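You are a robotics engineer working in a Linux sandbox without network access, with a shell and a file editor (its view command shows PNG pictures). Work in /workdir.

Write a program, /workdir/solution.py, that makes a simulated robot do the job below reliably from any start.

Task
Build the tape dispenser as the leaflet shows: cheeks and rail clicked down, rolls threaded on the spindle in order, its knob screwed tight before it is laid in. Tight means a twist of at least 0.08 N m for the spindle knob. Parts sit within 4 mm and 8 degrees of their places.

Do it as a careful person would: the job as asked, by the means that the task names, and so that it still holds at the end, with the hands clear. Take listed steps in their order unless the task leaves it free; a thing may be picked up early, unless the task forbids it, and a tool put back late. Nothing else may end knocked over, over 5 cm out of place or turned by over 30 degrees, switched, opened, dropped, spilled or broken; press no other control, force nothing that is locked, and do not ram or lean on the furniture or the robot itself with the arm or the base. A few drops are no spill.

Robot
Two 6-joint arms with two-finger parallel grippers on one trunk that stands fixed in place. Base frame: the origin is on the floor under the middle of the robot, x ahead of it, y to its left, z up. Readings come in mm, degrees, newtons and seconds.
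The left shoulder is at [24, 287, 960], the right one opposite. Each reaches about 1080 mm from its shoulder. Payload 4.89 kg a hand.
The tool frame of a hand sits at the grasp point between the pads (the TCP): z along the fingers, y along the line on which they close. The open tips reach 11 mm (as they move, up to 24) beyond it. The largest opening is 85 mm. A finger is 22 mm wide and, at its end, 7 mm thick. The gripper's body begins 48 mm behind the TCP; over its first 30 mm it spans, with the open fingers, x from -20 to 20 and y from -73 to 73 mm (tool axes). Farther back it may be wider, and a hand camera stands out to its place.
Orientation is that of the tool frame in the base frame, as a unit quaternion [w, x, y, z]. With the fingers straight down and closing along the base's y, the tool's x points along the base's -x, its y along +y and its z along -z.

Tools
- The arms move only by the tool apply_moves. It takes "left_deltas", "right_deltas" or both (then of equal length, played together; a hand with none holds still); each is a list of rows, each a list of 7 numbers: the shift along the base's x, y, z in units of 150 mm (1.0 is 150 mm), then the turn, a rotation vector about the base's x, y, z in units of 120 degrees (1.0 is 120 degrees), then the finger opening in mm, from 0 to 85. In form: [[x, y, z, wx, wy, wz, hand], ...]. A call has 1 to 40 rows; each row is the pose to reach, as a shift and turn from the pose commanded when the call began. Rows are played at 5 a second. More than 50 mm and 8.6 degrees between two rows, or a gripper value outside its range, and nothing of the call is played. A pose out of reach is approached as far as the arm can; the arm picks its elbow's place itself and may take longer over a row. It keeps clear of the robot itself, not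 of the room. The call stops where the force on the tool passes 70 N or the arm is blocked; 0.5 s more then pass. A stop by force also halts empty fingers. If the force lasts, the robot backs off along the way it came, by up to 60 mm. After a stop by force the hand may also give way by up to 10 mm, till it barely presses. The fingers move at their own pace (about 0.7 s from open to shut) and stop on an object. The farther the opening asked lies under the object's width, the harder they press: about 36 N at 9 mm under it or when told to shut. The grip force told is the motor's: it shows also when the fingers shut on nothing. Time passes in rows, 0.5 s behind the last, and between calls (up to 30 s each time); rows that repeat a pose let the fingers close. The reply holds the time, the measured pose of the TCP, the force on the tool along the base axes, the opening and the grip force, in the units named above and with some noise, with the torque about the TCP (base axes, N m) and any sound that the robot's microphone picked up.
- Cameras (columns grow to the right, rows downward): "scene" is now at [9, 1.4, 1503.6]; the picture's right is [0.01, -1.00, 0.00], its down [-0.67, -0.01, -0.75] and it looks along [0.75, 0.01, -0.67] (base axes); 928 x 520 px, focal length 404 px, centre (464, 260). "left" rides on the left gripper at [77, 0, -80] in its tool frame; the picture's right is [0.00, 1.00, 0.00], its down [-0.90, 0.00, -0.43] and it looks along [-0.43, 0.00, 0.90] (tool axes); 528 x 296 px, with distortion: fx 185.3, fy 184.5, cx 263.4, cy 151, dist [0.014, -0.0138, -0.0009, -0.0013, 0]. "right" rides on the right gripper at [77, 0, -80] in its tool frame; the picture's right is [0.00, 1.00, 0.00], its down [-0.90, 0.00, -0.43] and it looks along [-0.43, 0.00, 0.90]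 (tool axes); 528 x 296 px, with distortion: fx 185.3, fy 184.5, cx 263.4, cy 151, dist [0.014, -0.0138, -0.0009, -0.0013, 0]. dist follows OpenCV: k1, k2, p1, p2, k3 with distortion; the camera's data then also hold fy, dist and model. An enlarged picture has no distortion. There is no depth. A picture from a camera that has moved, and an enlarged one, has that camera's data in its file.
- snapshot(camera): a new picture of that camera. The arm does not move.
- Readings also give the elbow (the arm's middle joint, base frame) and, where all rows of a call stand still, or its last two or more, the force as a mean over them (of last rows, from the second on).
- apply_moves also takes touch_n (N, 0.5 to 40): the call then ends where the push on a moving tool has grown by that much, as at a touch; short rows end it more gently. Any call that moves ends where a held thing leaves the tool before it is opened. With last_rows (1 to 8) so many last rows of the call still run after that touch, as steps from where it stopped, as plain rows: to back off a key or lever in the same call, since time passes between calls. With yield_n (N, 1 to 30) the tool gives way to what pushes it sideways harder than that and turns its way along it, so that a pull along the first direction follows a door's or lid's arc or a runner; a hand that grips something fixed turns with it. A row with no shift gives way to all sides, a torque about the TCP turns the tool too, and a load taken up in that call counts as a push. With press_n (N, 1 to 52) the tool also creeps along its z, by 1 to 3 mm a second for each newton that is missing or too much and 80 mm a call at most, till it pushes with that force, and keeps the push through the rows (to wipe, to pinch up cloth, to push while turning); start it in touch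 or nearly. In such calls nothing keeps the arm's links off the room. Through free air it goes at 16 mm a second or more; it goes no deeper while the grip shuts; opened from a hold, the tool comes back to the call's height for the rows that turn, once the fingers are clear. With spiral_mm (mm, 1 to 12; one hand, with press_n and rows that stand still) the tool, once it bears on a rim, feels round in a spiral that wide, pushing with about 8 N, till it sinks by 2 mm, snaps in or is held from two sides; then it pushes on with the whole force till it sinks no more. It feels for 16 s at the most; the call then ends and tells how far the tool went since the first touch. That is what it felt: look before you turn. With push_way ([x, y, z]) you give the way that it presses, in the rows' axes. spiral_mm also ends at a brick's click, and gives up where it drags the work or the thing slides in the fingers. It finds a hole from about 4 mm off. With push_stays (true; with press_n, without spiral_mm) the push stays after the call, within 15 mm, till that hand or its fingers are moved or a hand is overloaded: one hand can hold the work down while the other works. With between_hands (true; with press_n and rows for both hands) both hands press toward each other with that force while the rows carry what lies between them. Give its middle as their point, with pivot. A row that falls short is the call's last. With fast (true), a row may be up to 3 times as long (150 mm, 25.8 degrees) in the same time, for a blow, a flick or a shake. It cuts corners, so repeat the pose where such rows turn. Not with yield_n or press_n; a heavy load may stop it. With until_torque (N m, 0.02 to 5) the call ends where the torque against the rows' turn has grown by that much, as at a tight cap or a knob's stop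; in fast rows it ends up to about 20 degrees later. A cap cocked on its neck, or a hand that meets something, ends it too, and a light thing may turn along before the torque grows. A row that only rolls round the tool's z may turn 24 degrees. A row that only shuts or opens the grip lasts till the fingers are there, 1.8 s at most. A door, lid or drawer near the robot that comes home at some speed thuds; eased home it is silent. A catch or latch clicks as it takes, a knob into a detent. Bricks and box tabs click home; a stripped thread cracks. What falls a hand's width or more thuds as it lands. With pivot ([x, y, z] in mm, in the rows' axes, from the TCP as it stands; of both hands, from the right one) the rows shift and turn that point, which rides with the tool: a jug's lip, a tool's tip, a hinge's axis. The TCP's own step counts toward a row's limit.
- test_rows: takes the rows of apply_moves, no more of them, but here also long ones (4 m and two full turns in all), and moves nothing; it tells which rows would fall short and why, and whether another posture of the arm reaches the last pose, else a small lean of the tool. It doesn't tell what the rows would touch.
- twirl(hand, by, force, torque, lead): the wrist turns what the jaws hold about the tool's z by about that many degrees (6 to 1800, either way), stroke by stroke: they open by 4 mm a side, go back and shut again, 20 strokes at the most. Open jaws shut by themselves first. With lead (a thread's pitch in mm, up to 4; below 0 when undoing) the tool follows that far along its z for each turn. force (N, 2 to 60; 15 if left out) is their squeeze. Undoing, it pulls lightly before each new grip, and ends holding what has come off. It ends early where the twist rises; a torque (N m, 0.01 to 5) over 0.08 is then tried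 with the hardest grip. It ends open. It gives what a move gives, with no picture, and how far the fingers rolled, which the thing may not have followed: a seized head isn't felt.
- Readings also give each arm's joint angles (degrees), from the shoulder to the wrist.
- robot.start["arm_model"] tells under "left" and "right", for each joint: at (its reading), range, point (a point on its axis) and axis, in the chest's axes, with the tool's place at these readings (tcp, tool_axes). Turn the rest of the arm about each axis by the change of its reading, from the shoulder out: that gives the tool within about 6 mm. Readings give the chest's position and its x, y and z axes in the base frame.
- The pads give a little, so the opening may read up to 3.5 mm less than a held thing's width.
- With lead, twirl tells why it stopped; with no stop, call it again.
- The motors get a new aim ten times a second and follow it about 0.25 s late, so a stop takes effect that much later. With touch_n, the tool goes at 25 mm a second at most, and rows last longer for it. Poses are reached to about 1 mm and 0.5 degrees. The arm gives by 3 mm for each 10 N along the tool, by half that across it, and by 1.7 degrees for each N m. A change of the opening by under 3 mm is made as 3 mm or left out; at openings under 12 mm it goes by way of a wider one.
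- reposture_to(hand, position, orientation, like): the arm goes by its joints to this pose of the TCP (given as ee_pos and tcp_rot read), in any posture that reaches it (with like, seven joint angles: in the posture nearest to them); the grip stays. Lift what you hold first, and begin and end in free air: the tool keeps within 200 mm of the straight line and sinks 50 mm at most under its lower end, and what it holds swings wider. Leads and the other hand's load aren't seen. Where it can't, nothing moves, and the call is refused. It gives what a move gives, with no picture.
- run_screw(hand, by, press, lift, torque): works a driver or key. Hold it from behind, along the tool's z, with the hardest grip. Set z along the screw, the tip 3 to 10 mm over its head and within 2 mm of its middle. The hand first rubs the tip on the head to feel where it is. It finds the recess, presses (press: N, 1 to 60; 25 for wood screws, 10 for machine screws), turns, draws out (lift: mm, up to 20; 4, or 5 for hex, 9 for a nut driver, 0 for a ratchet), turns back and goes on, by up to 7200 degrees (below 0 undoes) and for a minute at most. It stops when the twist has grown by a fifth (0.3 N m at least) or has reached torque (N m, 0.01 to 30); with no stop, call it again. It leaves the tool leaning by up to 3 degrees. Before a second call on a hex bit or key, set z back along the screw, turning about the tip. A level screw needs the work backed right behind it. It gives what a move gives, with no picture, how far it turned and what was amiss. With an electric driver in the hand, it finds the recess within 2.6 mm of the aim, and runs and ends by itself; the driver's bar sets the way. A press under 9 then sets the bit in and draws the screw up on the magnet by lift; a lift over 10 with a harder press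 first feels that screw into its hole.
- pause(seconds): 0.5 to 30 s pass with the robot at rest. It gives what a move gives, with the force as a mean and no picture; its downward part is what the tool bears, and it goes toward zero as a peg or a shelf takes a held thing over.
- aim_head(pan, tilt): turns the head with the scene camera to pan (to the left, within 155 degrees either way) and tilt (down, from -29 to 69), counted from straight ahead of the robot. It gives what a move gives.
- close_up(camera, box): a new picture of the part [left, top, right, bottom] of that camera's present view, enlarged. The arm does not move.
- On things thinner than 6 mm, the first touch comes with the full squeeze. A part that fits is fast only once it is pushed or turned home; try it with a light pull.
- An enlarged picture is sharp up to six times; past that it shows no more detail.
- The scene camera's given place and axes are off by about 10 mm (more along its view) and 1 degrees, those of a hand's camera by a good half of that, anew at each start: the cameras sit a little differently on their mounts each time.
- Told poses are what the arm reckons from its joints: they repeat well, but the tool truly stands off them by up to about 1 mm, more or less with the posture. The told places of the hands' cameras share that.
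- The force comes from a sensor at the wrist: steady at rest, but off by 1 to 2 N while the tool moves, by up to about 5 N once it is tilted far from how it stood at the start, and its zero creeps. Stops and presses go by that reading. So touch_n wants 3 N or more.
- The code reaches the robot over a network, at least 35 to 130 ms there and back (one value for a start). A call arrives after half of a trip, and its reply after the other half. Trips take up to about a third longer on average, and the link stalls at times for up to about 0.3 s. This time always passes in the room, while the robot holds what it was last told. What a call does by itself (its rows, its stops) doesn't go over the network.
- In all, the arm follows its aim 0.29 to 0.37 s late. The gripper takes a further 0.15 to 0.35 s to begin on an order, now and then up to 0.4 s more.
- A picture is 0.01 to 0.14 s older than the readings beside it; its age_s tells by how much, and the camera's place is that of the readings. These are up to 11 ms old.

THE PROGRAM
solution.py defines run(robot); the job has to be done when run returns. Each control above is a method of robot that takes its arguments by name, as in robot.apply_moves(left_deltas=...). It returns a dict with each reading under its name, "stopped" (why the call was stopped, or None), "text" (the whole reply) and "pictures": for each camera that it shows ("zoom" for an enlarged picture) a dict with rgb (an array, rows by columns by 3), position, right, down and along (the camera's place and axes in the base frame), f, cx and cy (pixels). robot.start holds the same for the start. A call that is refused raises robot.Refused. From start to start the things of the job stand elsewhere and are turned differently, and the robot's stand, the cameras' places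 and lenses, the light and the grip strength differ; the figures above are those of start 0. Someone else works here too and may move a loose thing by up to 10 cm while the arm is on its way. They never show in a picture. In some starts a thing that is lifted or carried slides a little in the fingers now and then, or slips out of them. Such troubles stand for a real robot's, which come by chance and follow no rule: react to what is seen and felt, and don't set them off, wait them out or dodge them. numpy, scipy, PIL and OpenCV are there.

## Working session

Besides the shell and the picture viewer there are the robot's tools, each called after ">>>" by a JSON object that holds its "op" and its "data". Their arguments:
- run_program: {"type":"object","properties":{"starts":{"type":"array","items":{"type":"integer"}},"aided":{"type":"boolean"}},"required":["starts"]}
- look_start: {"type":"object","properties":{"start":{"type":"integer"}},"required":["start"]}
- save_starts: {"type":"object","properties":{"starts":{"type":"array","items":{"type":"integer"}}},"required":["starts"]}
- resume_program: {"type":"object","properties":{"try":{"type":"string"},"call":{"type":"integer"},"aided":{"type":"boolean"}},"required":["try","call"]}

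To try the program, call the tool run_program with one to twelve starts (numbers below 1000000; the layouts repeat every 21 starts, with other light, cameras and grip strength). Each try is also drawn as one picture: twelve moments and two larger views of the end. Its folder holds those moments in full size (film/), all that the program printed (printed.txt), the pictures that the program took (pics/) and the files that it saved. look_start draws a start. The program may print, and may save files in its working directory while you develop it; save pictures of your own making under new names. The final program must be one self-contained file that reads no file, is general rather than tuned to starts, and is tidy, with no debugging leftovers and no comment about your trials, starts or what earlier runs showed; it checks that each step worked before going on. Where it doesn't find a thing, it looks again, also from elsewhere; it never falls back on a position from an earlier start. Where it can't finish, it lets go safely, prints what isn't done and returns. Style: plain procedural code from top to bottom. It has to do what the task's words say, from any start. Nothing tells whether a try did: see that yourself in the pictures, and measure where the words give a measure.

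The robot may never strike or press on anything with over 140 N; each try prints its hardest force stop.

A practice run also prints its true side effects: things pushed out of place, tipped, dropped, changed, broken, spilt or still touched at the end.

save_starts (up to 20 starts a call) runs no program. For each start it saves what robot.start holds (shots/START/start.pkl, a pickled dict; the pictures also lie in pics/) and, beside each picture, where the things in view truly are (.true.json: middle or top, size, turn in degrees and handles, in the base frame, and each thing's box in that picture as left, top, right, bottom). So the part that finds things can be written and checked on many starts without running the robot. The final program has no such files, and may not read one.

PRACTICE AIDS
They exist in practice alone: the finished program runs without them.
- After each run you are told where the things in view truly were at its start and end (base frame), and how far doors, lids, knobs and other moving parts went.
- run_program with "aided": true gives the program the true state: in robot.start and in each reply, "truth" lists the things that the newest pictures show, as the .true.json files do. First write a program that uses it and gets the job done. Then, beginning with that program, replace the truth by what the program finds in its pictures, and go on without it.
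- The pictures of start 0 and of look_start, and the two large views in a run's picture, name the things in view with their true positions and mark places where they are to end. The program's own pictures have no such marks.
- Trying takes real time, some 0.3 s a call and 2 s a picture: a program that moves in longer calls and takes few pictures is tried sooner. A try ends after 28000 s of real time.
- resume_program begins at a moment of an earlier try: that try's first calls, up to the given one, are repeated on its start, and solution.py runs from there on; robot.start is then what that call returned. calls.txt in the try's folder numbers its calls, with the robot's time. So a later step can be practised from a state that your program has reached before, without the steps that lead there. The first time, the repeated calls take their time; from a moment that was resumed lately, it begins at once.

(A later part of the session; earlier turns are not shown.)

View /workdir/runs/049_start505/film.png

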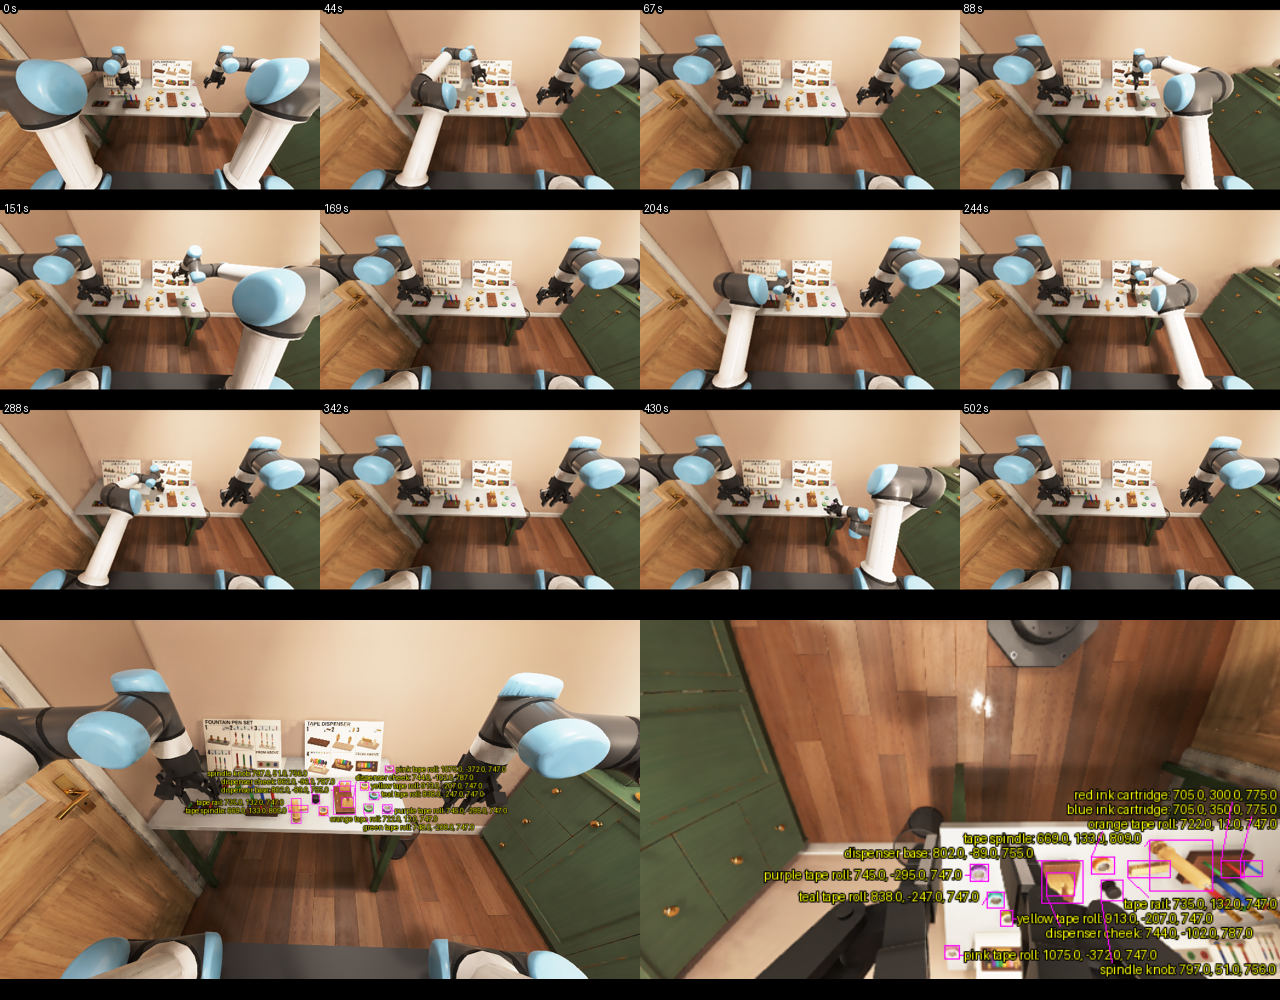

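```bash
cd /workdir && cat src/75_arrange.py; cat exp/dump.py exp/cont.py exp/e.py
```

```text
# ---------------------------------------------------------------- making room

def grasps_of(job, name, pose):
    """Grasps by which a loose part can be carried. Rolls lift the spindle along only once the knob is on."""
    kind = kind_of(name)
    if name == "spindle" and "knob" not in job.loose:
        return grasps_from_above(kind, pose, PINCHES["rolls"], range(-90, 91, 15))
    pinches = PINCHES[kind]
    if name == "spindle":
        stack = FLANGE_TOP + ROLL_HEIGHT * sum(roll not in job.loose for roll in ROLLS)
        pinches = [(point, way, width) for point, way, width in pinches if point[2] > stack + 18]
    grasps = grasps_from_above(kind, pose, pinches, range(-60, 61, 15))
    if job.cramped:
        narrow = grasps_from_above(kind, pose, pinches + PINCHES.get("end of " + kind, []), range(-42, 43, 7))
        grasps += [SimpleNamespace(**dict(vars(grasp), opening=grasp.width + 7)) for grasp in narrow]
    return grasps


def free_spots(job, name, near):
    """A few spots on the table, in easy reach of both hands, with room round them for a thing and the fingers."""
    local = grid((-230, 50), (-480, 480), 20)
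    spots = place(job.things["table"], local)
    room = room_at(job, spots + 12 * Z, ("table", name)) - size_of(kind_of(name)) / 2
    stretch = np.linalg.norm(spots[:, None, :2] - SHOULDER[:2] * [[1, 1], [1, -1]], axis=2)
    worth = np.minimum(room, 70) / 70 + np.minimum(inset_of(local), 140) / 200
    worth -= np.maximum(stretch.max(1) - 760, 0) / 300 + np.maximum(480 - stretch.min(1), 0) / 200
    worth -= np.linalg.norm(spots[:, :2] - near[:2], axis=1) / 2500
    worth, chosen = np.where(room > 8, worth, -np.inf), []
    while len(chosen) < 6 and worth.max() > -np.inf:
        chosen.append(spots[worth.argmax()])
        worth[np.linalg.norm(spots - chosen[-1], axis=1) < 65] = -np.inf
    return chosen


def ways_to_rest(job, name):
    """The handy ways to set a part down, the handiest first. Rolls would fall off a lying spindle without its knob."""
    kind = kind_of(name)
    count = 1 if name == "spindle" and "knob" in job.loose and ROLLS[0] not in job.loose else 2
    return [settled(kind, way) for way, _ in RESTS[kind][:count]]


def poses_at(spots, way):
    return np.array([shift(*spot) @ spin @ way for spot in spots for spin in SPINS[::2]]).reshape(-1, 4, 4)


def put(job, hand, goal):
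    """Sets the load down on the table."""
    name = job.load[hand].name
    travel(job, hand, tool_for(job, hand, raised(goal, 35)))
    look_at_load(job, hand, [hand])
    glide(job, hand, tool_for(job, hand, raised(goal, 30)))
    if lower(job, hand, goal) == -np.inf:
        raise Setback(f"the {name} found nothing to stand on")
    job.things[name] = plainest(kind_of(name), goal)
    let_go(job, hand)
    park(job, hand)


def set_down(job, hand):
    """Gets rid of a load at the nearest free spot; if need be, just as it hangs under upright fingers."""
    load, here = job.load[hand], held_pose(job, hand)
    spots = free_spots(job, load.name, here[:3, 3])
    ways = ways_to_rest(job, load.name)
    if load.name != "spindle":
        ways += [settled(kind_of(load.name), turn(X, 180) @ way) for way in ways]
    for rise, way in [*product((0, 8), ways), (8, settled(kind_of(load.name), DOWN @ load.grip))]:
        goals = poses_at(spots, way)
        rating = ease(job, hand, raised(goals, rise) @ inverse(load.grip), load.width + FINGER_PLAY, 35, ("table",))
        if rating.max(initial=0) > 0:
            distance, angle = apart(here, goals)
            worth = rating - distance / 800 - angle / 300 + waver(job, len(goals))
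            return put(job, hand, goals[np.where(rating > 0, worth, -np.inf).argmax()])
    raise Setback(f"there is no place for the {load.name}")


def plan_moving(job, name, helps):
    """A way to take a part to a free spot. Returns one that `helps` the job on, if there is one."""
    pose, plans = job.things[name], []
    spots = free_spots(job, name, pose[:3, 3])
    for way in ways_to_rest(job, name):
        grasps = grasps_of(job, name, pose)
        if way[2, :3] @ pose[2, :3] < 0.99:
            grasps += grasps_of(job, name, way)
        tried = []
        for plan in plan_carry(job, name, grasps, poses_at(spots, way), 35, "table") if spots and grasps else []:
            marks = place(plan.goal, [(0, 0, 0), (0, 0, 60), (0 if SHAPES[kind_of(name)][0].round else 60, 0, 0)])
            if len(tried) < 6 and all(np.abs(marks - other).max() > 45 for other in tried):
                tried.append(marks)
                if helps(supposing(job, things={name: plan.goal})):
                    return plan
                if np.abs(place(plan.goal, [0, 0, 60]) - place(pose, [0, 0, 60])).max() > 40:
                    plans.append(plan)
    return plans[0] if plans else None


def plan_drawing_out(job, name):
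    """How the shut fingertips, laid on top of a cheek or the rail, can draw it to a more open place; None if not."""
    pose, kind, gone = job.things[name], kind_of(name), without(job, [name])
    points = place(pose, skin(kind, 9.0)[0])
    if kind not in SEATS or points[:, 2].max() > TABLE_HEIGHT + 26:
        return None
    top, plans = np.append(centre_of(job, name)[:2], points[:, 2].max()), []
    tips = np.array([fingertips_on(top, spin @ turn(Y, tilt) @ DOWN) for spin in SPINS for tilt in range(-50, 51, 25)])
    starts = {hand: ease(job, hand, raised(tips, 3), 0, 30, (name, "table")) for hand in HANDS}
    for move in np.vstack([ring(60, 0, 25), ring(100, 0, 30)]):
        rooms = [room_at(gone, points + share * move, ("table",)).min() for share in np.linspace(0, 1, 8)]
        if min(rooms) > min(rooms[0], 6) - 1 and inset_of(place(inverse(job.things["table"]), top + move)) > 70:
            for hand in HANDS:
                ratings = np.minimum(starts[hand], ease(gone, hand, shift(*move + 3 * Z) @ tips, 0, 30, ("table",)))
                worth = ratings.max() + (min(rooms[-1], 60) - np.linalg.norm((top + move)[:2]) / 3) / 60 + waver(job)
                if ratings.max() > 0:
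                    plans.append(SimpleNamespace(hand=hand, tips=tips[ratings.argmax()], move=shift(*move),
                                                 worth=worth))
    return best(plans)


def draw_out(job, name, plan):
    hand, hold = plan.hand, inverse(job.things[name]) @ plan.tips
    trace("move: draw out", name, hand, np.round(plan.move[:2, 3]), np.round(plan.tips[:3, 2], 2))
    open_to(job, hand, 0)
    travel(job, hand, stand_off(job, hand, plan.tips))
    look_again(job, hand, name)
    tips = job.things[name] @ hold
    move_in(job, hand, raised(tips, 8))
    free = upward_force(job, hand)
    if not feel_to(job, hand, raised(tips, -5), 4):
        raise Setback(f"the fingertips missed the {name}")
    way = straight(job.tool[hand], plan.move @ job.tool[hand])
    follow(job, hand, way, 5, press_n=max(free + 6, 1), push_way=[0, 0, -1])
    say(job, hand, job.tool[hand], "drawn")
    job.things[name] = plan.move @ job.things[name]
    glide(job, hand, raised(job.tool[hand], 30))
    open_to(job, hand, 60)
    check_on(job, name)
    park(job, hand)


def move_aside(job, name, helps, waiting=()):
    """Carries a part to a free spot, or draws it out if the fingers can't get round it."""
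    plan = arrange(job, [name], lambda job: plan_moving(job, name, helps) or plan_drawing_out(job, name),
                   (*waiting, name))
    if hasattr(plan, "tips"):
        return draw_out(job, name, plan)
    trace("move aside", name, plan.hand, plan.grasp.tilt, np.round(plan.goal[:3, 3]), np.round(plan.goal[2, :3]))
    take(job, plan.hand, name, plan.grasp)
    put(job, plan.hand, plan.goal)


def arrange(job, names, planner, waiting=()):
    """Returns a planner's plan for a part and its host. While there is none, a part that is in the way is moved
    off, or else the part itself is brought to a handier place. Parts that are `waiting` for this stay put."""
    moves = 0
    for _ in range(6):
        missing = [name for name in names if name not in job.things]
        if missing:
            raise Setback(f"the {missing[0]} is nowhere to be seen")
        plan = planner(job)
        if plan:
            return plan
        gaps = {other: min(distance_to(kind_of(name), job.things[name], centre_of(job, other)[None])[0]
                           for name in names)
                for other in job.loose if other in job.things and other not in (*names, *waiting, "base")}
        others = [other for other in sorted(gaps, key=gaps.get) if gaps[other] < 260]
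        if others and planner(without(job, others)):
            last = next(index for index in range(len(others)) if planner(without(job, others[:index + 1])))
            move_aside(job, others[last], lambda job: planner(without(job, others[:last])), (*waiting, *names))
        elif names[0] not in waiting and moves < 2:
            move_aside(job, names[0], lambda job: planner(without(job, others)), waiting)
            moves += 1
        elif not job.cramped:
            job.cramped = True
        else:
            break
    for name in names:
        check_on(job, name)
    raise Setback(f"there is no way to handle the {names[0]}")


import pickle, time, copy, sys

CALLS = [0]
OUT = []


class Counting:
    def __init__(self, robot): self._r = robot
    def __getattr__(self, k):
        v = getattr(self._r, k)
        if k in ('start', 'Refused'): return v
        def call(*a, **kw):
            CALLS[0] += 1
            return v(*a, **kw)
        return call


def trace(*a):
    with open('trace.txt', 'a') as f: print(CALLS[0], *a, file=f)


def dump(job, name='job.pkl'):
    j = SimpleNamespace(**{k: v for k, v in vars(job).items() if k not in ('robot', 'reply', 'overview', 'searched')})
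    j.lenses = {c: {k: v for k, v in l.items() if k != 'rgb'} for c, l in job.lenses.items()}
    j.shapes = dict(SHAPES); j.tints = dict(TINTS); j.calls = CALLS[0]
    pickle.dump(j, open(name, 'wb'))


def checkpoint(job, title):
    if isinstance(title, Exception):
        import traceback
        frames = traceback.extract_tb(title.__traceback__)
        trace('Setback', title, '<', ' '.join(f.name for f in frames[1:]))
        if not isinstance(title, Setback): trace('BUG', traceback.format_exc()); print('BUG', repr(title))
        tb = title.__traceback__
        while tb.tb_next: tb = tb.tb_next
        job.extra = {k: v for k, v in tb.tb_frame.f_locals.items() if isinstance(v, (str, np.ndarray)) and np.size(v) < 100}
        dump(job, f's{CALLS[0]}.pkl'); del job.extra
        return
    trace('=====', title, 'robot time', job.reply['time_s'], 'cpu', round(time.process_time()))
    dump(job, 'end.pkl' if title == 'end' else f'c{CALLS[0]}.pkl')


def undump(robot, run, name='job.pkl'):
    j = pickle.load(open(f'/workdir/runs/{run}/{name}', 'rb'))
    for k in ('debug', 'views', 'before', 'extra', 'log', 'overview'): vars(j).pop(k, None)
    SHAPES.update(vars(j).pop('shapes', {})); TINTS.update(vars(j).pop('tints', {})); vars(j).setdefault('loose', list(PARTS))
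    CALLS[0] = vars(j).pop('calls', 0)
    for k, v in dict(seats={}, last_seen={}, searched=[], headroom=0.0, setbacks=0, cramped=False, clicks=0, girth=0.0, knob_turns=0.0, chance=np.random.default_rng(0)).items(): vars(j).setdefault(k, v)
    j.robot = robot
    note(j, robot.start if 'left_ee_pos' in robot.start else robot.pause(seconds=0.5))
    return j


def keep(job, name, view, before, after, more=()):
    for v in more:
        CALLS[0] -= 1; keep(job, name, v, before, after); CALLS[0] += 1
    im = cv2.resize(view.rgb.astype(np.uint8)[:, :, ::-1].copy(), None, fx=1, fy=1)
    kind, eye = kind_of(name), eye_of(job, view)
    for pose, col in ((before, (0, 0, 255)), (after, (0, 255, 0))):
        P = place(pose, edges_of(kind, pose, eye, max(2.5, np.ptp(bounds_of(kind), axis=0).max() / 60))[0])
        for u in project(view, eye, P[in_sight(job, view, name, pose, P)])[0]:
            cv2.circle(im, (int(round(u[0] * 8)), int(round(u[1] * 8))), 6, col, -1, cv2.LINE_AA, 3)
    cv2.putText(im, f'{CALLS[0]} {name}', (4, 24), 0, 0.8, (255, 255, 0), 2)
    cv2.imwrite(f'fit_{CALLS[0]:04d}.jpg', im)
    v = SimpleNamespace(**dict(vars(view), maps={}, rgb=view.rgb.astype(np.uint8)))
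    job.extra = dict(view=v, name=name, before=before, after=after, by=sys._getframe(1).f_code.co_name)
    clutter, job.clutter = job.clutter, None
    dump(job, f'v{CALLS[0]:04d}.pkl'); del job.extra; job.clutter = clutter


def say(job, hand, ref, tag=''):
    r = job.reply; d = step_between(ref, job.tool[hand])
    extra = [l for l in r['text'].split('\n') if not l.startswith(('left_', 'right_', 'chest', 'head', 'time_s', 'right joints allow', 'left joints allow'))]
    trace(tag, 'F', r[hand + '_contact_force'], 'T', r[hand + '_ft_torque'], 'gap', r[hand + '_finger_gap'], ' '.join(extra)[:300])


whole_run = run


def run(robot):
    whole_run(Counting(robot))


def carry_on(job, count=99):
    left = [s for s in STEPS[1:] if s[1] in (lay_in, draw_base) or (s[2] if len(s) > 2 else 'knob') in job.loose][:count]
    while left and persist(job, *left[0][1:]):
        checkpoint(job, left[0][0])
        left.pop(0)
    persist(job, free_hands)
    print("Not done: " + ", ".join(title for title, *_ in left) + "." if left else "built")
    checkpoint(job, "end")


def run(robot):
    global take
    job = undump(Counting(robot), '047_start439', 'c336.pkl')
    tk, count = take, [0]
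    def take(job, hand, name, grasp):
        count[0] += 1
        if count[0] > 1: return tk(job, hand, name, grasp)
        tk(job, hand, name, SimpleNamespace(**dict(vars(grasp), hold=shift(z=25) @ grasp.hold)))
        job.load[hand].grip = job.load[hand].grip @ shift(z=25)
    carry_on(job, 2)
```

```bash
cd /workdir && cat src/70_grasp.py
```

```text
# ---------------------------------------------------------------- choosing grasps

FINGER_PLAY = 18.0
STAND_OFF = 75.0
GIVE = 0.45
SPINS = np.array([turn(Z, yaw) for yaw in range(0, 360, 15)])
ROUND = SPINS[:12, :3, 0]
# lines on which the fingers can close: a point between the pads, the line's direction, the width there
PINCHES = {
    "cheek": [((0, 0, 15), X, 54), ((13, 0, 26), Z, 52), ((-13, 0, 26), Z, 52), ((0, 0, 27), Y, 14)],
    "rail": [((x, 0, 12), way, width) for x in (-33, 0, 33) for way, width in ((Z, 24), (Y, 14))],
    "end of cheek": [((0, 0, z), X, 54) for z in (2, 28)] + [((x, 0, 26), Z, 52) for x in (-24, -19, 19, 24)],
    "end of rail": [((x, 0, 12), way, width) for x in (-41, 41) for way, width in ((Z, 24), (Y, 14))],
    "roll": [((0, 0, ROLL_HEIGHT / 2), way, 44) for way in ROUND],
    "knob": [((0, 0, 27), way, 36) for way in ROUND],
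    "spindle": [((0, 0, z), way, 28) for way in ROUND for z in (70, 105, 115)],
    "rolls": [((0, 0, FLANGE_TOP + 3 * ROLL_HEIGHT), way, 44) for way in ROUND],
}


def pinch(point, approach, closing, width, tilt, depth, across=0.0):
    """A grasp that comes along `approach`, tilted about the closing line, with a point `depth` behind the tips."""
    frame = shift(*point)
    frame[:3, :3] = np.column_stack([np.cross(closing, approach), closing, approach])
    return SimpleNamespace(hold=frame @ turn(Y, tilt) @ shift(-across, 0, depth - tip_reach(width)),
                           width=width, opening=min(width + FINGER_PLAY, 85), tilt=tilt)


def fingertips_on(point, tool):
    """A tool pose, turned as the given one, in which the lowest edge of the shut fingertips bears on a point."""
    edge = np.clip(-8 * tool[2, :2], -1, 1) * [9, 5]
    return shift(*point - tool[:3, 3]) @ tool @ shift(*-edge, -tip_reach(0))


def grasps_from_above(kind, pose, pinches, tilts):
    """Grasps, in a thing's frame, that keep the fingertips just off the level on which it rests.
    They close level, unless the thing lies askew."""
    down, floor, grasps = -pose[2, :3], lowest_of(kind, pose), []
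    for (point, way, width), sign, tilt in product(pinches, (1, -1), tilts):
        slant = abs(way @ down)
        if slant < (0.13 if np.abs(down).max() > 0.99 or SHAPES[kind][0].round else 0.7):
            rise = place(pose, point)[2] - floor - slant * (width / 2 + 12)
            across = -tilt / 7.5 if rise < 18 else 0.0
            spare = rise - 1.5 - (11 - abs(across)) * abs(np.sin(np.radians(tilt)))
            depth = np.clip(spare / max(np.cos(np.radians(tilt)), 0.1), 3, 10)
            grasps.append(pinch(point, unit(down - (down @ way) * way), sign * way, width, tilt, depth, across))
    return grasps


def ease(job, hand, tools, opening, lift, near):
    """How well an arm can come to each tool pose and go from it, along the fingers and straight up: below zero
    not at all, then up to 1 with more room and less stretch. The things named in `near` need only be missed."""
    ways = np.stack([tools, backed(tools, 25), backed(tools, 50), raised(tools, lift / 2), raised(tools, lift)], 1)
    rating = np.minimum(joint_room(joints_for(hand, ways)).reshape(len(ways), -1).min(1) / 20, 1)
    for skip, least, plenty in ((near, 4, 16), ((), 0.5, 1.5)):
        good = rating > 0
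        if good.any():
            clear = clearance(job, hand, ways[good], opening, None, skip, True)
            rating[good] = np.minimum(rating[good], (clear.reshape(good.sum(), -1).min(1) - least) / (plenty - least))
    return rating


def rate_grasps(job, hand, pose, grasps, lift, near):
    ratings = np.full(len(grasps), -1.0)
    for opening in {grasp.opening for grasp in grasps}:
        which = [index for index, grasp in enumerate(grasps) if grasp.opening == opening]
        ratings[which] = ease(job, hand, pose @ np.array([grasps[index].hold for index in which]), opening, lift, near)
    return ratings


def plan_carry(job, name, grasps, goals, lift, host, hands=HANDS):
    """Ways to carry a thing to one of some goal poses with one grasp, the best first.
    Of grasps that differ only by a turn of the thing, just the handiest one is tried."""
    plans, pose, middle = [], job.things[name], middle_of(kind_of(name))
    gone = supposing(job, things={name: None})
    for hand in hands:
        picking, tried = rate_grasps(job, hand, pose, grasps, 30, (name, "table", "base")), set()
        for index in np.argsort(-picking)[:np.sum(picking > 0)]:
            grasp = grasps[index]
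            sort = (grasp.tilt, grasp.width, round(grasp.hold[2, 3]), round(np.linalg.norm(grasp.hold[:3, 3] - middle)))
            if sort not in tried:
                tried.add(sort)
                placing = ease(gone, hand, goals @ grasp.hold, grasp.width + FINGER_PLAY, lift, (host, "table"))
                joints = joints_for(hand, goals @ grasp.hold) - joints_for(hand, pose @ grasp.hold)
                worth = np.minimum(placing, picking[index]) - np.nan_to_num(np.abs(joints).sum(1)) / 2500
                worth += waver(job) - abs(grasp.tilt) / 600
                plans += [SimpleNamespace(hand=hand, grasp=grasp, goal=goal, worth=value)
                          for goal, value in zip(goals[placing > 0], worth[placing > 0])]
    return sorted(plans, key=lambda plan: -plan.worth)


def best(plans):
    return max(plans, key=lambda plan: plan.worth, default=None)


# ---------------------------------------------------------------- taking things and letting them go

def open_to(job, hand, opening):
    if abs(job.asked[hand] - min(opening, 85)) > 1:
        set_fingers(job, hand, opening)


def stand_off(job, hand, tool):
    """The farthest pose behind a grasp that the arm can take, from where its camera sees the thing."""
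    poses = np.array([backed(tool, distance) for distance in np.arange(STAND_OFF, 49, -12.5)])
    free = clearance(job, hand, poses, job.opening[hand]) > 4
    return poses[free.argmax() if free.any() else -1]


def move_in(job, hand, tool):
    """Brings open fingers to a grasp along their own direction, and stops at a touch."""
    entry = backed(tool, min(45, apart(job.tool[hand], tool)[0]))
    follow(job, hand, np.concatenate([straight(job.tool[hand], entry), straight(entry, tool)]), 8, touch_n=7)


def reach_for(job, hand, name, grasp):
    """Puts the open fingers round a thing, looking at it on the way and again when they are there."""
    open_to(job, hand, grasp.opening)
    travel(job, hand, stand_off(job, hand, job.things[name] @ grasp.hold))
    look_again(job, hand, name)
    move_in(job, hand, job.things[name] @ grasp.hold)
    if look_again(job, hand, name) > 2:
        move_in(job, hand, job.things[name] @ grasp.hold)


def shut_on(job, hand, name, grasp):
    """Shuts the fingers on a thing that they straddle. A single roll is a card tube and is held lightly."""
    set_fingers(job, hand, grasp.width - (4 if name in ROLLS else 14))
    gap = job.opening[hand]
    if abs(gap - grasp.width) > 5 or is_empty(job, hand):
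        open_to(job, hand, max(gap + 10, grasp.opening))
        raise Setback(f"the fingers closed to {gap:.0f} mm at the {name}")


def is_empty(job, hand):
    return job.opening[hand] < job.asked[hand] + 1.3


def grip(job, hand, name, grasp, pose):
    """Makes a thing between the fingers the hand's load; the pads centre it."""
    seen = inverse(job.tool[hand]) @ pose
    shut_on(job, hand, name, grasp)
    job.load[hand] = SimpleNamespace(name=name, grip=shift(y=inverse(grasp.hold)[1, 3] - seen[1, 3]) @ seen,
                                     width=grasp.width)
    job.things.pop(name, None)


def take(job, hand, name, grasp):
    reach_for(job, hand, name, grasp)
    grip(job, hand, name, grasp, job.things[name])
    glide(job, hand, raised(job.tool[hand], 25), 10)


def held_pose(job, hand):
    return job.tool[hand] @ job.load[hand].grip


def tool_for(job, hand, pose):
    """The tool pose that brings a hand's load to a pose."""
    return pose @ inverse(job.load[hand].grip)


def check_load(job, hand):
    if is_empty(job, hand):
        raise Setback(f"the {job.load[hand].name} slipped out of the {hand} hand")


def slide_of(job, hand, views, reach, swing=0, along=0):
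    """One guess at how a held thing has slid between the pads and swung about the closing line, with its worth.
    What the pictures hardly show, such as a move along the line of sight, is taken to be small."""
    load, tool, pose = job.load[hand], job.tool[hand], held_pose(job, hand)
    freedom, middle = np.zeros((6, 4)), shift(*middle_of(kind_of(load.name)))
    freedom[:3, :3], freedom[3:, 3] = tool[:3, :3], tool[:3, 1]
    pads = shift(z=tip_reach(load.width) - 6)
    start = tool @ pads @ turn(Y, swing) @ inverse(pads) @ load.grip @ shift(z=along)
    found = fit(job, views, load.name, fit(job, views, load.name, start, reach, freedom).pose, 2, freedom)
    seen = freedom.T @ np.concatenate(step_between(pose @ middle, found.pose @ middle))
    if not found.sightings or np.linalg.norm(seen[:3]) > 23 + abs(along):
        return 0.0, pose
    rates = np.vstack([edges.rates * (edges.trust / edges.scale)[:, None] for edges in found.sightings])
    shown = 30 * len(found.sightings) * rates.T @ rates / len(rates)
    x, _, z = np.radians((inverse(pads) @ load.grip @ middle)[:3, 3])
    unusual = np.array([[1, 0, 0, -z], [0, 1, 0, 0], [0, 0, 1, x], [0, 0, 0, 1]]) / 2
    slide = np.zeros(4)
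    for _ in range(4):
        slide = np.linalg.solve(shown + unusual.T @ unusual * 4 / (4 + np.sum((unusual @ slide) ** 2)), shown @ seen)
    doubt = min(np.linalg.norm(unusual @ slide) / 80, 0.09) + (seen - slide) @ shown @ (seen - slide) / 100
    centre = shift(*(pose @ middle)[:3, 3])
    return found.support - doubt, centre @ nudge(freedom @ slide) @ inverse(centre) @ pose


def look_at_load(job, hand, cameras):
    """Finds how a held thing sits in the hand. The spindle may have slid by a roll or two, which only the colours
    show; after a setback anything may have swung far round between the pads."""
    check_load(job, hand)
    load = job.load[hand]
    views = [picture_of(job, camera, kind_of(load.name), held_pose(job, hand), 10) for camera in cameras]
    guesses = [max([slide_of(job, hand, views, reach) for reach in (3, 6, 10, 15)], key=lambda guess: guess[0])]
    if guesses[0][0] < 0.47 and job.setbacks:
        guesses += [slide_of(job, hand, views, 7, swing) for swing in (-50, -35, -20, 20, 35, 50)]
    if load.name == "spindle" and colour_merit(job, views[0], load.name, guesses[0][1]) < 0.35:
        guesses += [slide_of(job, hand, views, 6, 0, along) for along in (-35, -30, -25, -20, -15, -10, 10, 15, 20)]
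    _, pose = max(guesses, key=lambda guess: guess[0] + colour_merit(job, views[0], load.name, guess[1]) / 3)
    keep(job, load.name, views[0], held_pose(job, hand), pose, views[1:])
    trace("in hand", load.name, *cameras, round(worth, 2), round(job.opening[hand], 1),
          np.round(np.ravel(step_between(load.grip @ shift(*middle_of(kind_of(load.name))), inverse(job.tool[hand]) @ pose @ shift(*middle_of(kind_of(load.name))))), 1)[[0, 1, 2, 4]])
    load.grip = inverse(job.tool[hand]) @ pose


def let_go(job, hand):
    """Opens the fingers and draws them back."""
    job.load[hand] = None
    open_to(job, hand, job.opening[hand] + FINGER_PLAY)
    glide(job, hand, backed(job.tool[hand], 50), 12)


def feel_to(job, hand, tool, touch):
    """Moves the tool straight to a pose till the force on it grows by `touch`. Tells whether it did."""
    poses = paced(straight(job.tool[hand], tool), 4.5)
    for batch in np.array_split(poses, len(poses) // 39 + 1):
        stopped = send(job, hand, [*batch, batch[-1]], touch_n=touch)["stopped"]
        if stopped and "as much as was asked" not in stopped:
            raise Setback(f"the {hand} arm was stopped: {stopped}")
        if stopped:
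            return True
    return False


def height_over(job, hand, goal):
    """How far the middle of a hand's load is above its place in a goal pose."""
    middle = middle_of(kind_of(job.load[hand].name))
    return place(held_pose(job, hand), middle)[2] - place(goal, middle)[2]


def lower(job, hand, goal):
    """Lowers the load straight to a pose till it touches, and returns how high above the pose it does."""
    touched = feel_to(job, hand, raised(tool_for(job, hand, goal), -7), 4)
    check_load(job, hand)
    trace("touch", touched, round(height_over(job, hand, goal), 1))
    return height_over(job, hand, goal) if touched else -np.inf


def upward_force(job, hand):
    return note(job, job.robot.pause(seconds=0.5))[hand + "_contact_force"][2]


def press(job, hand, force, **options):
    """Pushes straight down till the wrist reads a force."""
    send(job, hand, [job.tool[hand]] * 10, press_n=float(force), push_way=[0, 0, -1], **options)
    say(job, hand, job.tool[hand], f"press {force:.0f}")


def bear(job, hand, force):
    """Raises or lowers the springy arm, which is in touch, so that the wrist reads about this force."""
    for _ in range(2):
        send(job, hand, [raised(job.tool[hand], GIVE * (upward_force(job, hand) - force))] * 3)


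# ---------------------------------------------------------------- handing over

def grippers_apart(first, second):
    """The gap between two open grippers at their grasps of one thing, the second also on its way there."""
    own, other = [gripper_balls(round(grasp.opening)) for grasp in (first, second)]
    coming = np.array([backed(second.hold, distance) for distance in (0, 20, 45)])
    gaps = cdist(place(first.hold, own[:, :3]), place(coming, other[:, :3]).reshape(-1, 3))
    return (gaps - own[:, 3:] - np.tile(other[:, 3], 3)).min()


def meeting_place(job, name, giver, first, second):
    """A pose of a thing, low over the table, at which both hands can hold it; None if there is none."""
    taker, kind = OTHER[giver], kind_of(name)
    across = unit(first.hold[:3, 2] - second.hold[:3, 2]) * (1 if giver == "right" else -1)
    up = -unit(first.hold[:3, 2] + second.hold[:3, 2])
    level = np.eye(4)
    level[:3, :3] = np.cross(across, up), across, up
    turns = np.array([turn(Z, yaw) @ turn(Y, pitch) @ turn(X, roll) @ level @ shift(*-middle_of(kind))
                      for yaw, pitch, roll in product(range(-60, 61, 20), (0, -25), (0, -20, 20))])
    turns = turns[np.maximum((turns @ first.hold)[:, 2, 2], (turns @ second.hold)[:, 2, 2]) < UPWARD]
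    spots = np.vstack([grid((-220, 0), (-520, 520), 55, height) for height in (60, 95, 140, 190)])
    spots = place(job.things["table"], spots)
    spots = spots[(np.abs(spots[:, 1]) < 260) & (room_at(job, spots) > 55)]
    poses = np.tile(turns, (len(spots), 1, 1))
    poses[:, :3, 3] += np.repeat(spots, len(turns), 0)
    room = np.min([joint_room(joints_for(hand, backed(poses @ grasp.hold, distance)))
                   for hand, grasp in ((giver, first), (taker, second)) for distance in (0, STAND_OFF)], 0)
    below = np.minimum(room_at(job, spots * [1, 1, 0] + TABLE_HEIGHT * Z, ("table",)),
                       inset_of(place(inverse(job.things["table"]), spots)) - 75)
    worth = np.minimum(room, 20) + np.repeat(np.minimum(below, 60) / 5 - (spots[:, 2] - TABLE_HEIGHT) / 8, len(turns))
    order = np.argsort(-np.where(room > 3, worth, -np.inf))[:np.sum(room > 3)]
    for batch in np.array_split(order[:1800], 30):
        for hand, grasp in ((giver, first), (taker, second)):
            for distance in (0, STAND_OFF):
                tools = backed(poses[batch] @ grasp.hold, distance)
                batch = batch[clearance(job, hand, tools, grasp.opening, None, (name,), True) > 20]
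        for pose in poses[batch[:8]]:
            waiting = supposing(job, tool={giver: pose @ first.hold}, opening={giver: first.width})
            tools = np.array([backed(pose @ second.hold, distance) for distance in (0, STAND_OFF)])
            if clearance(waiting, taker, tools, second.opening, None, (name,)).min() > 3:
                return pose
    return None


def hand_over(job, giver, grasp, meeting):
    taker, name = OTHER[giver], job.load[giver].name
    open_to(job, taker, grasp.opening)
    travel(job, giver, tool_for(job, giver, meeting))
    travel(job, taker, stand_off(job, taker, meeting @ grasp.hold))
    look_at_load(job, giver, [giver, taker])
    move_in(job, taker, held_pose(job, giver) @ grasp.hold)
    grip(job, taker, name, grasp, held_pose(job, giver))
    let_go(job, giver)
    park(job, giver)
```

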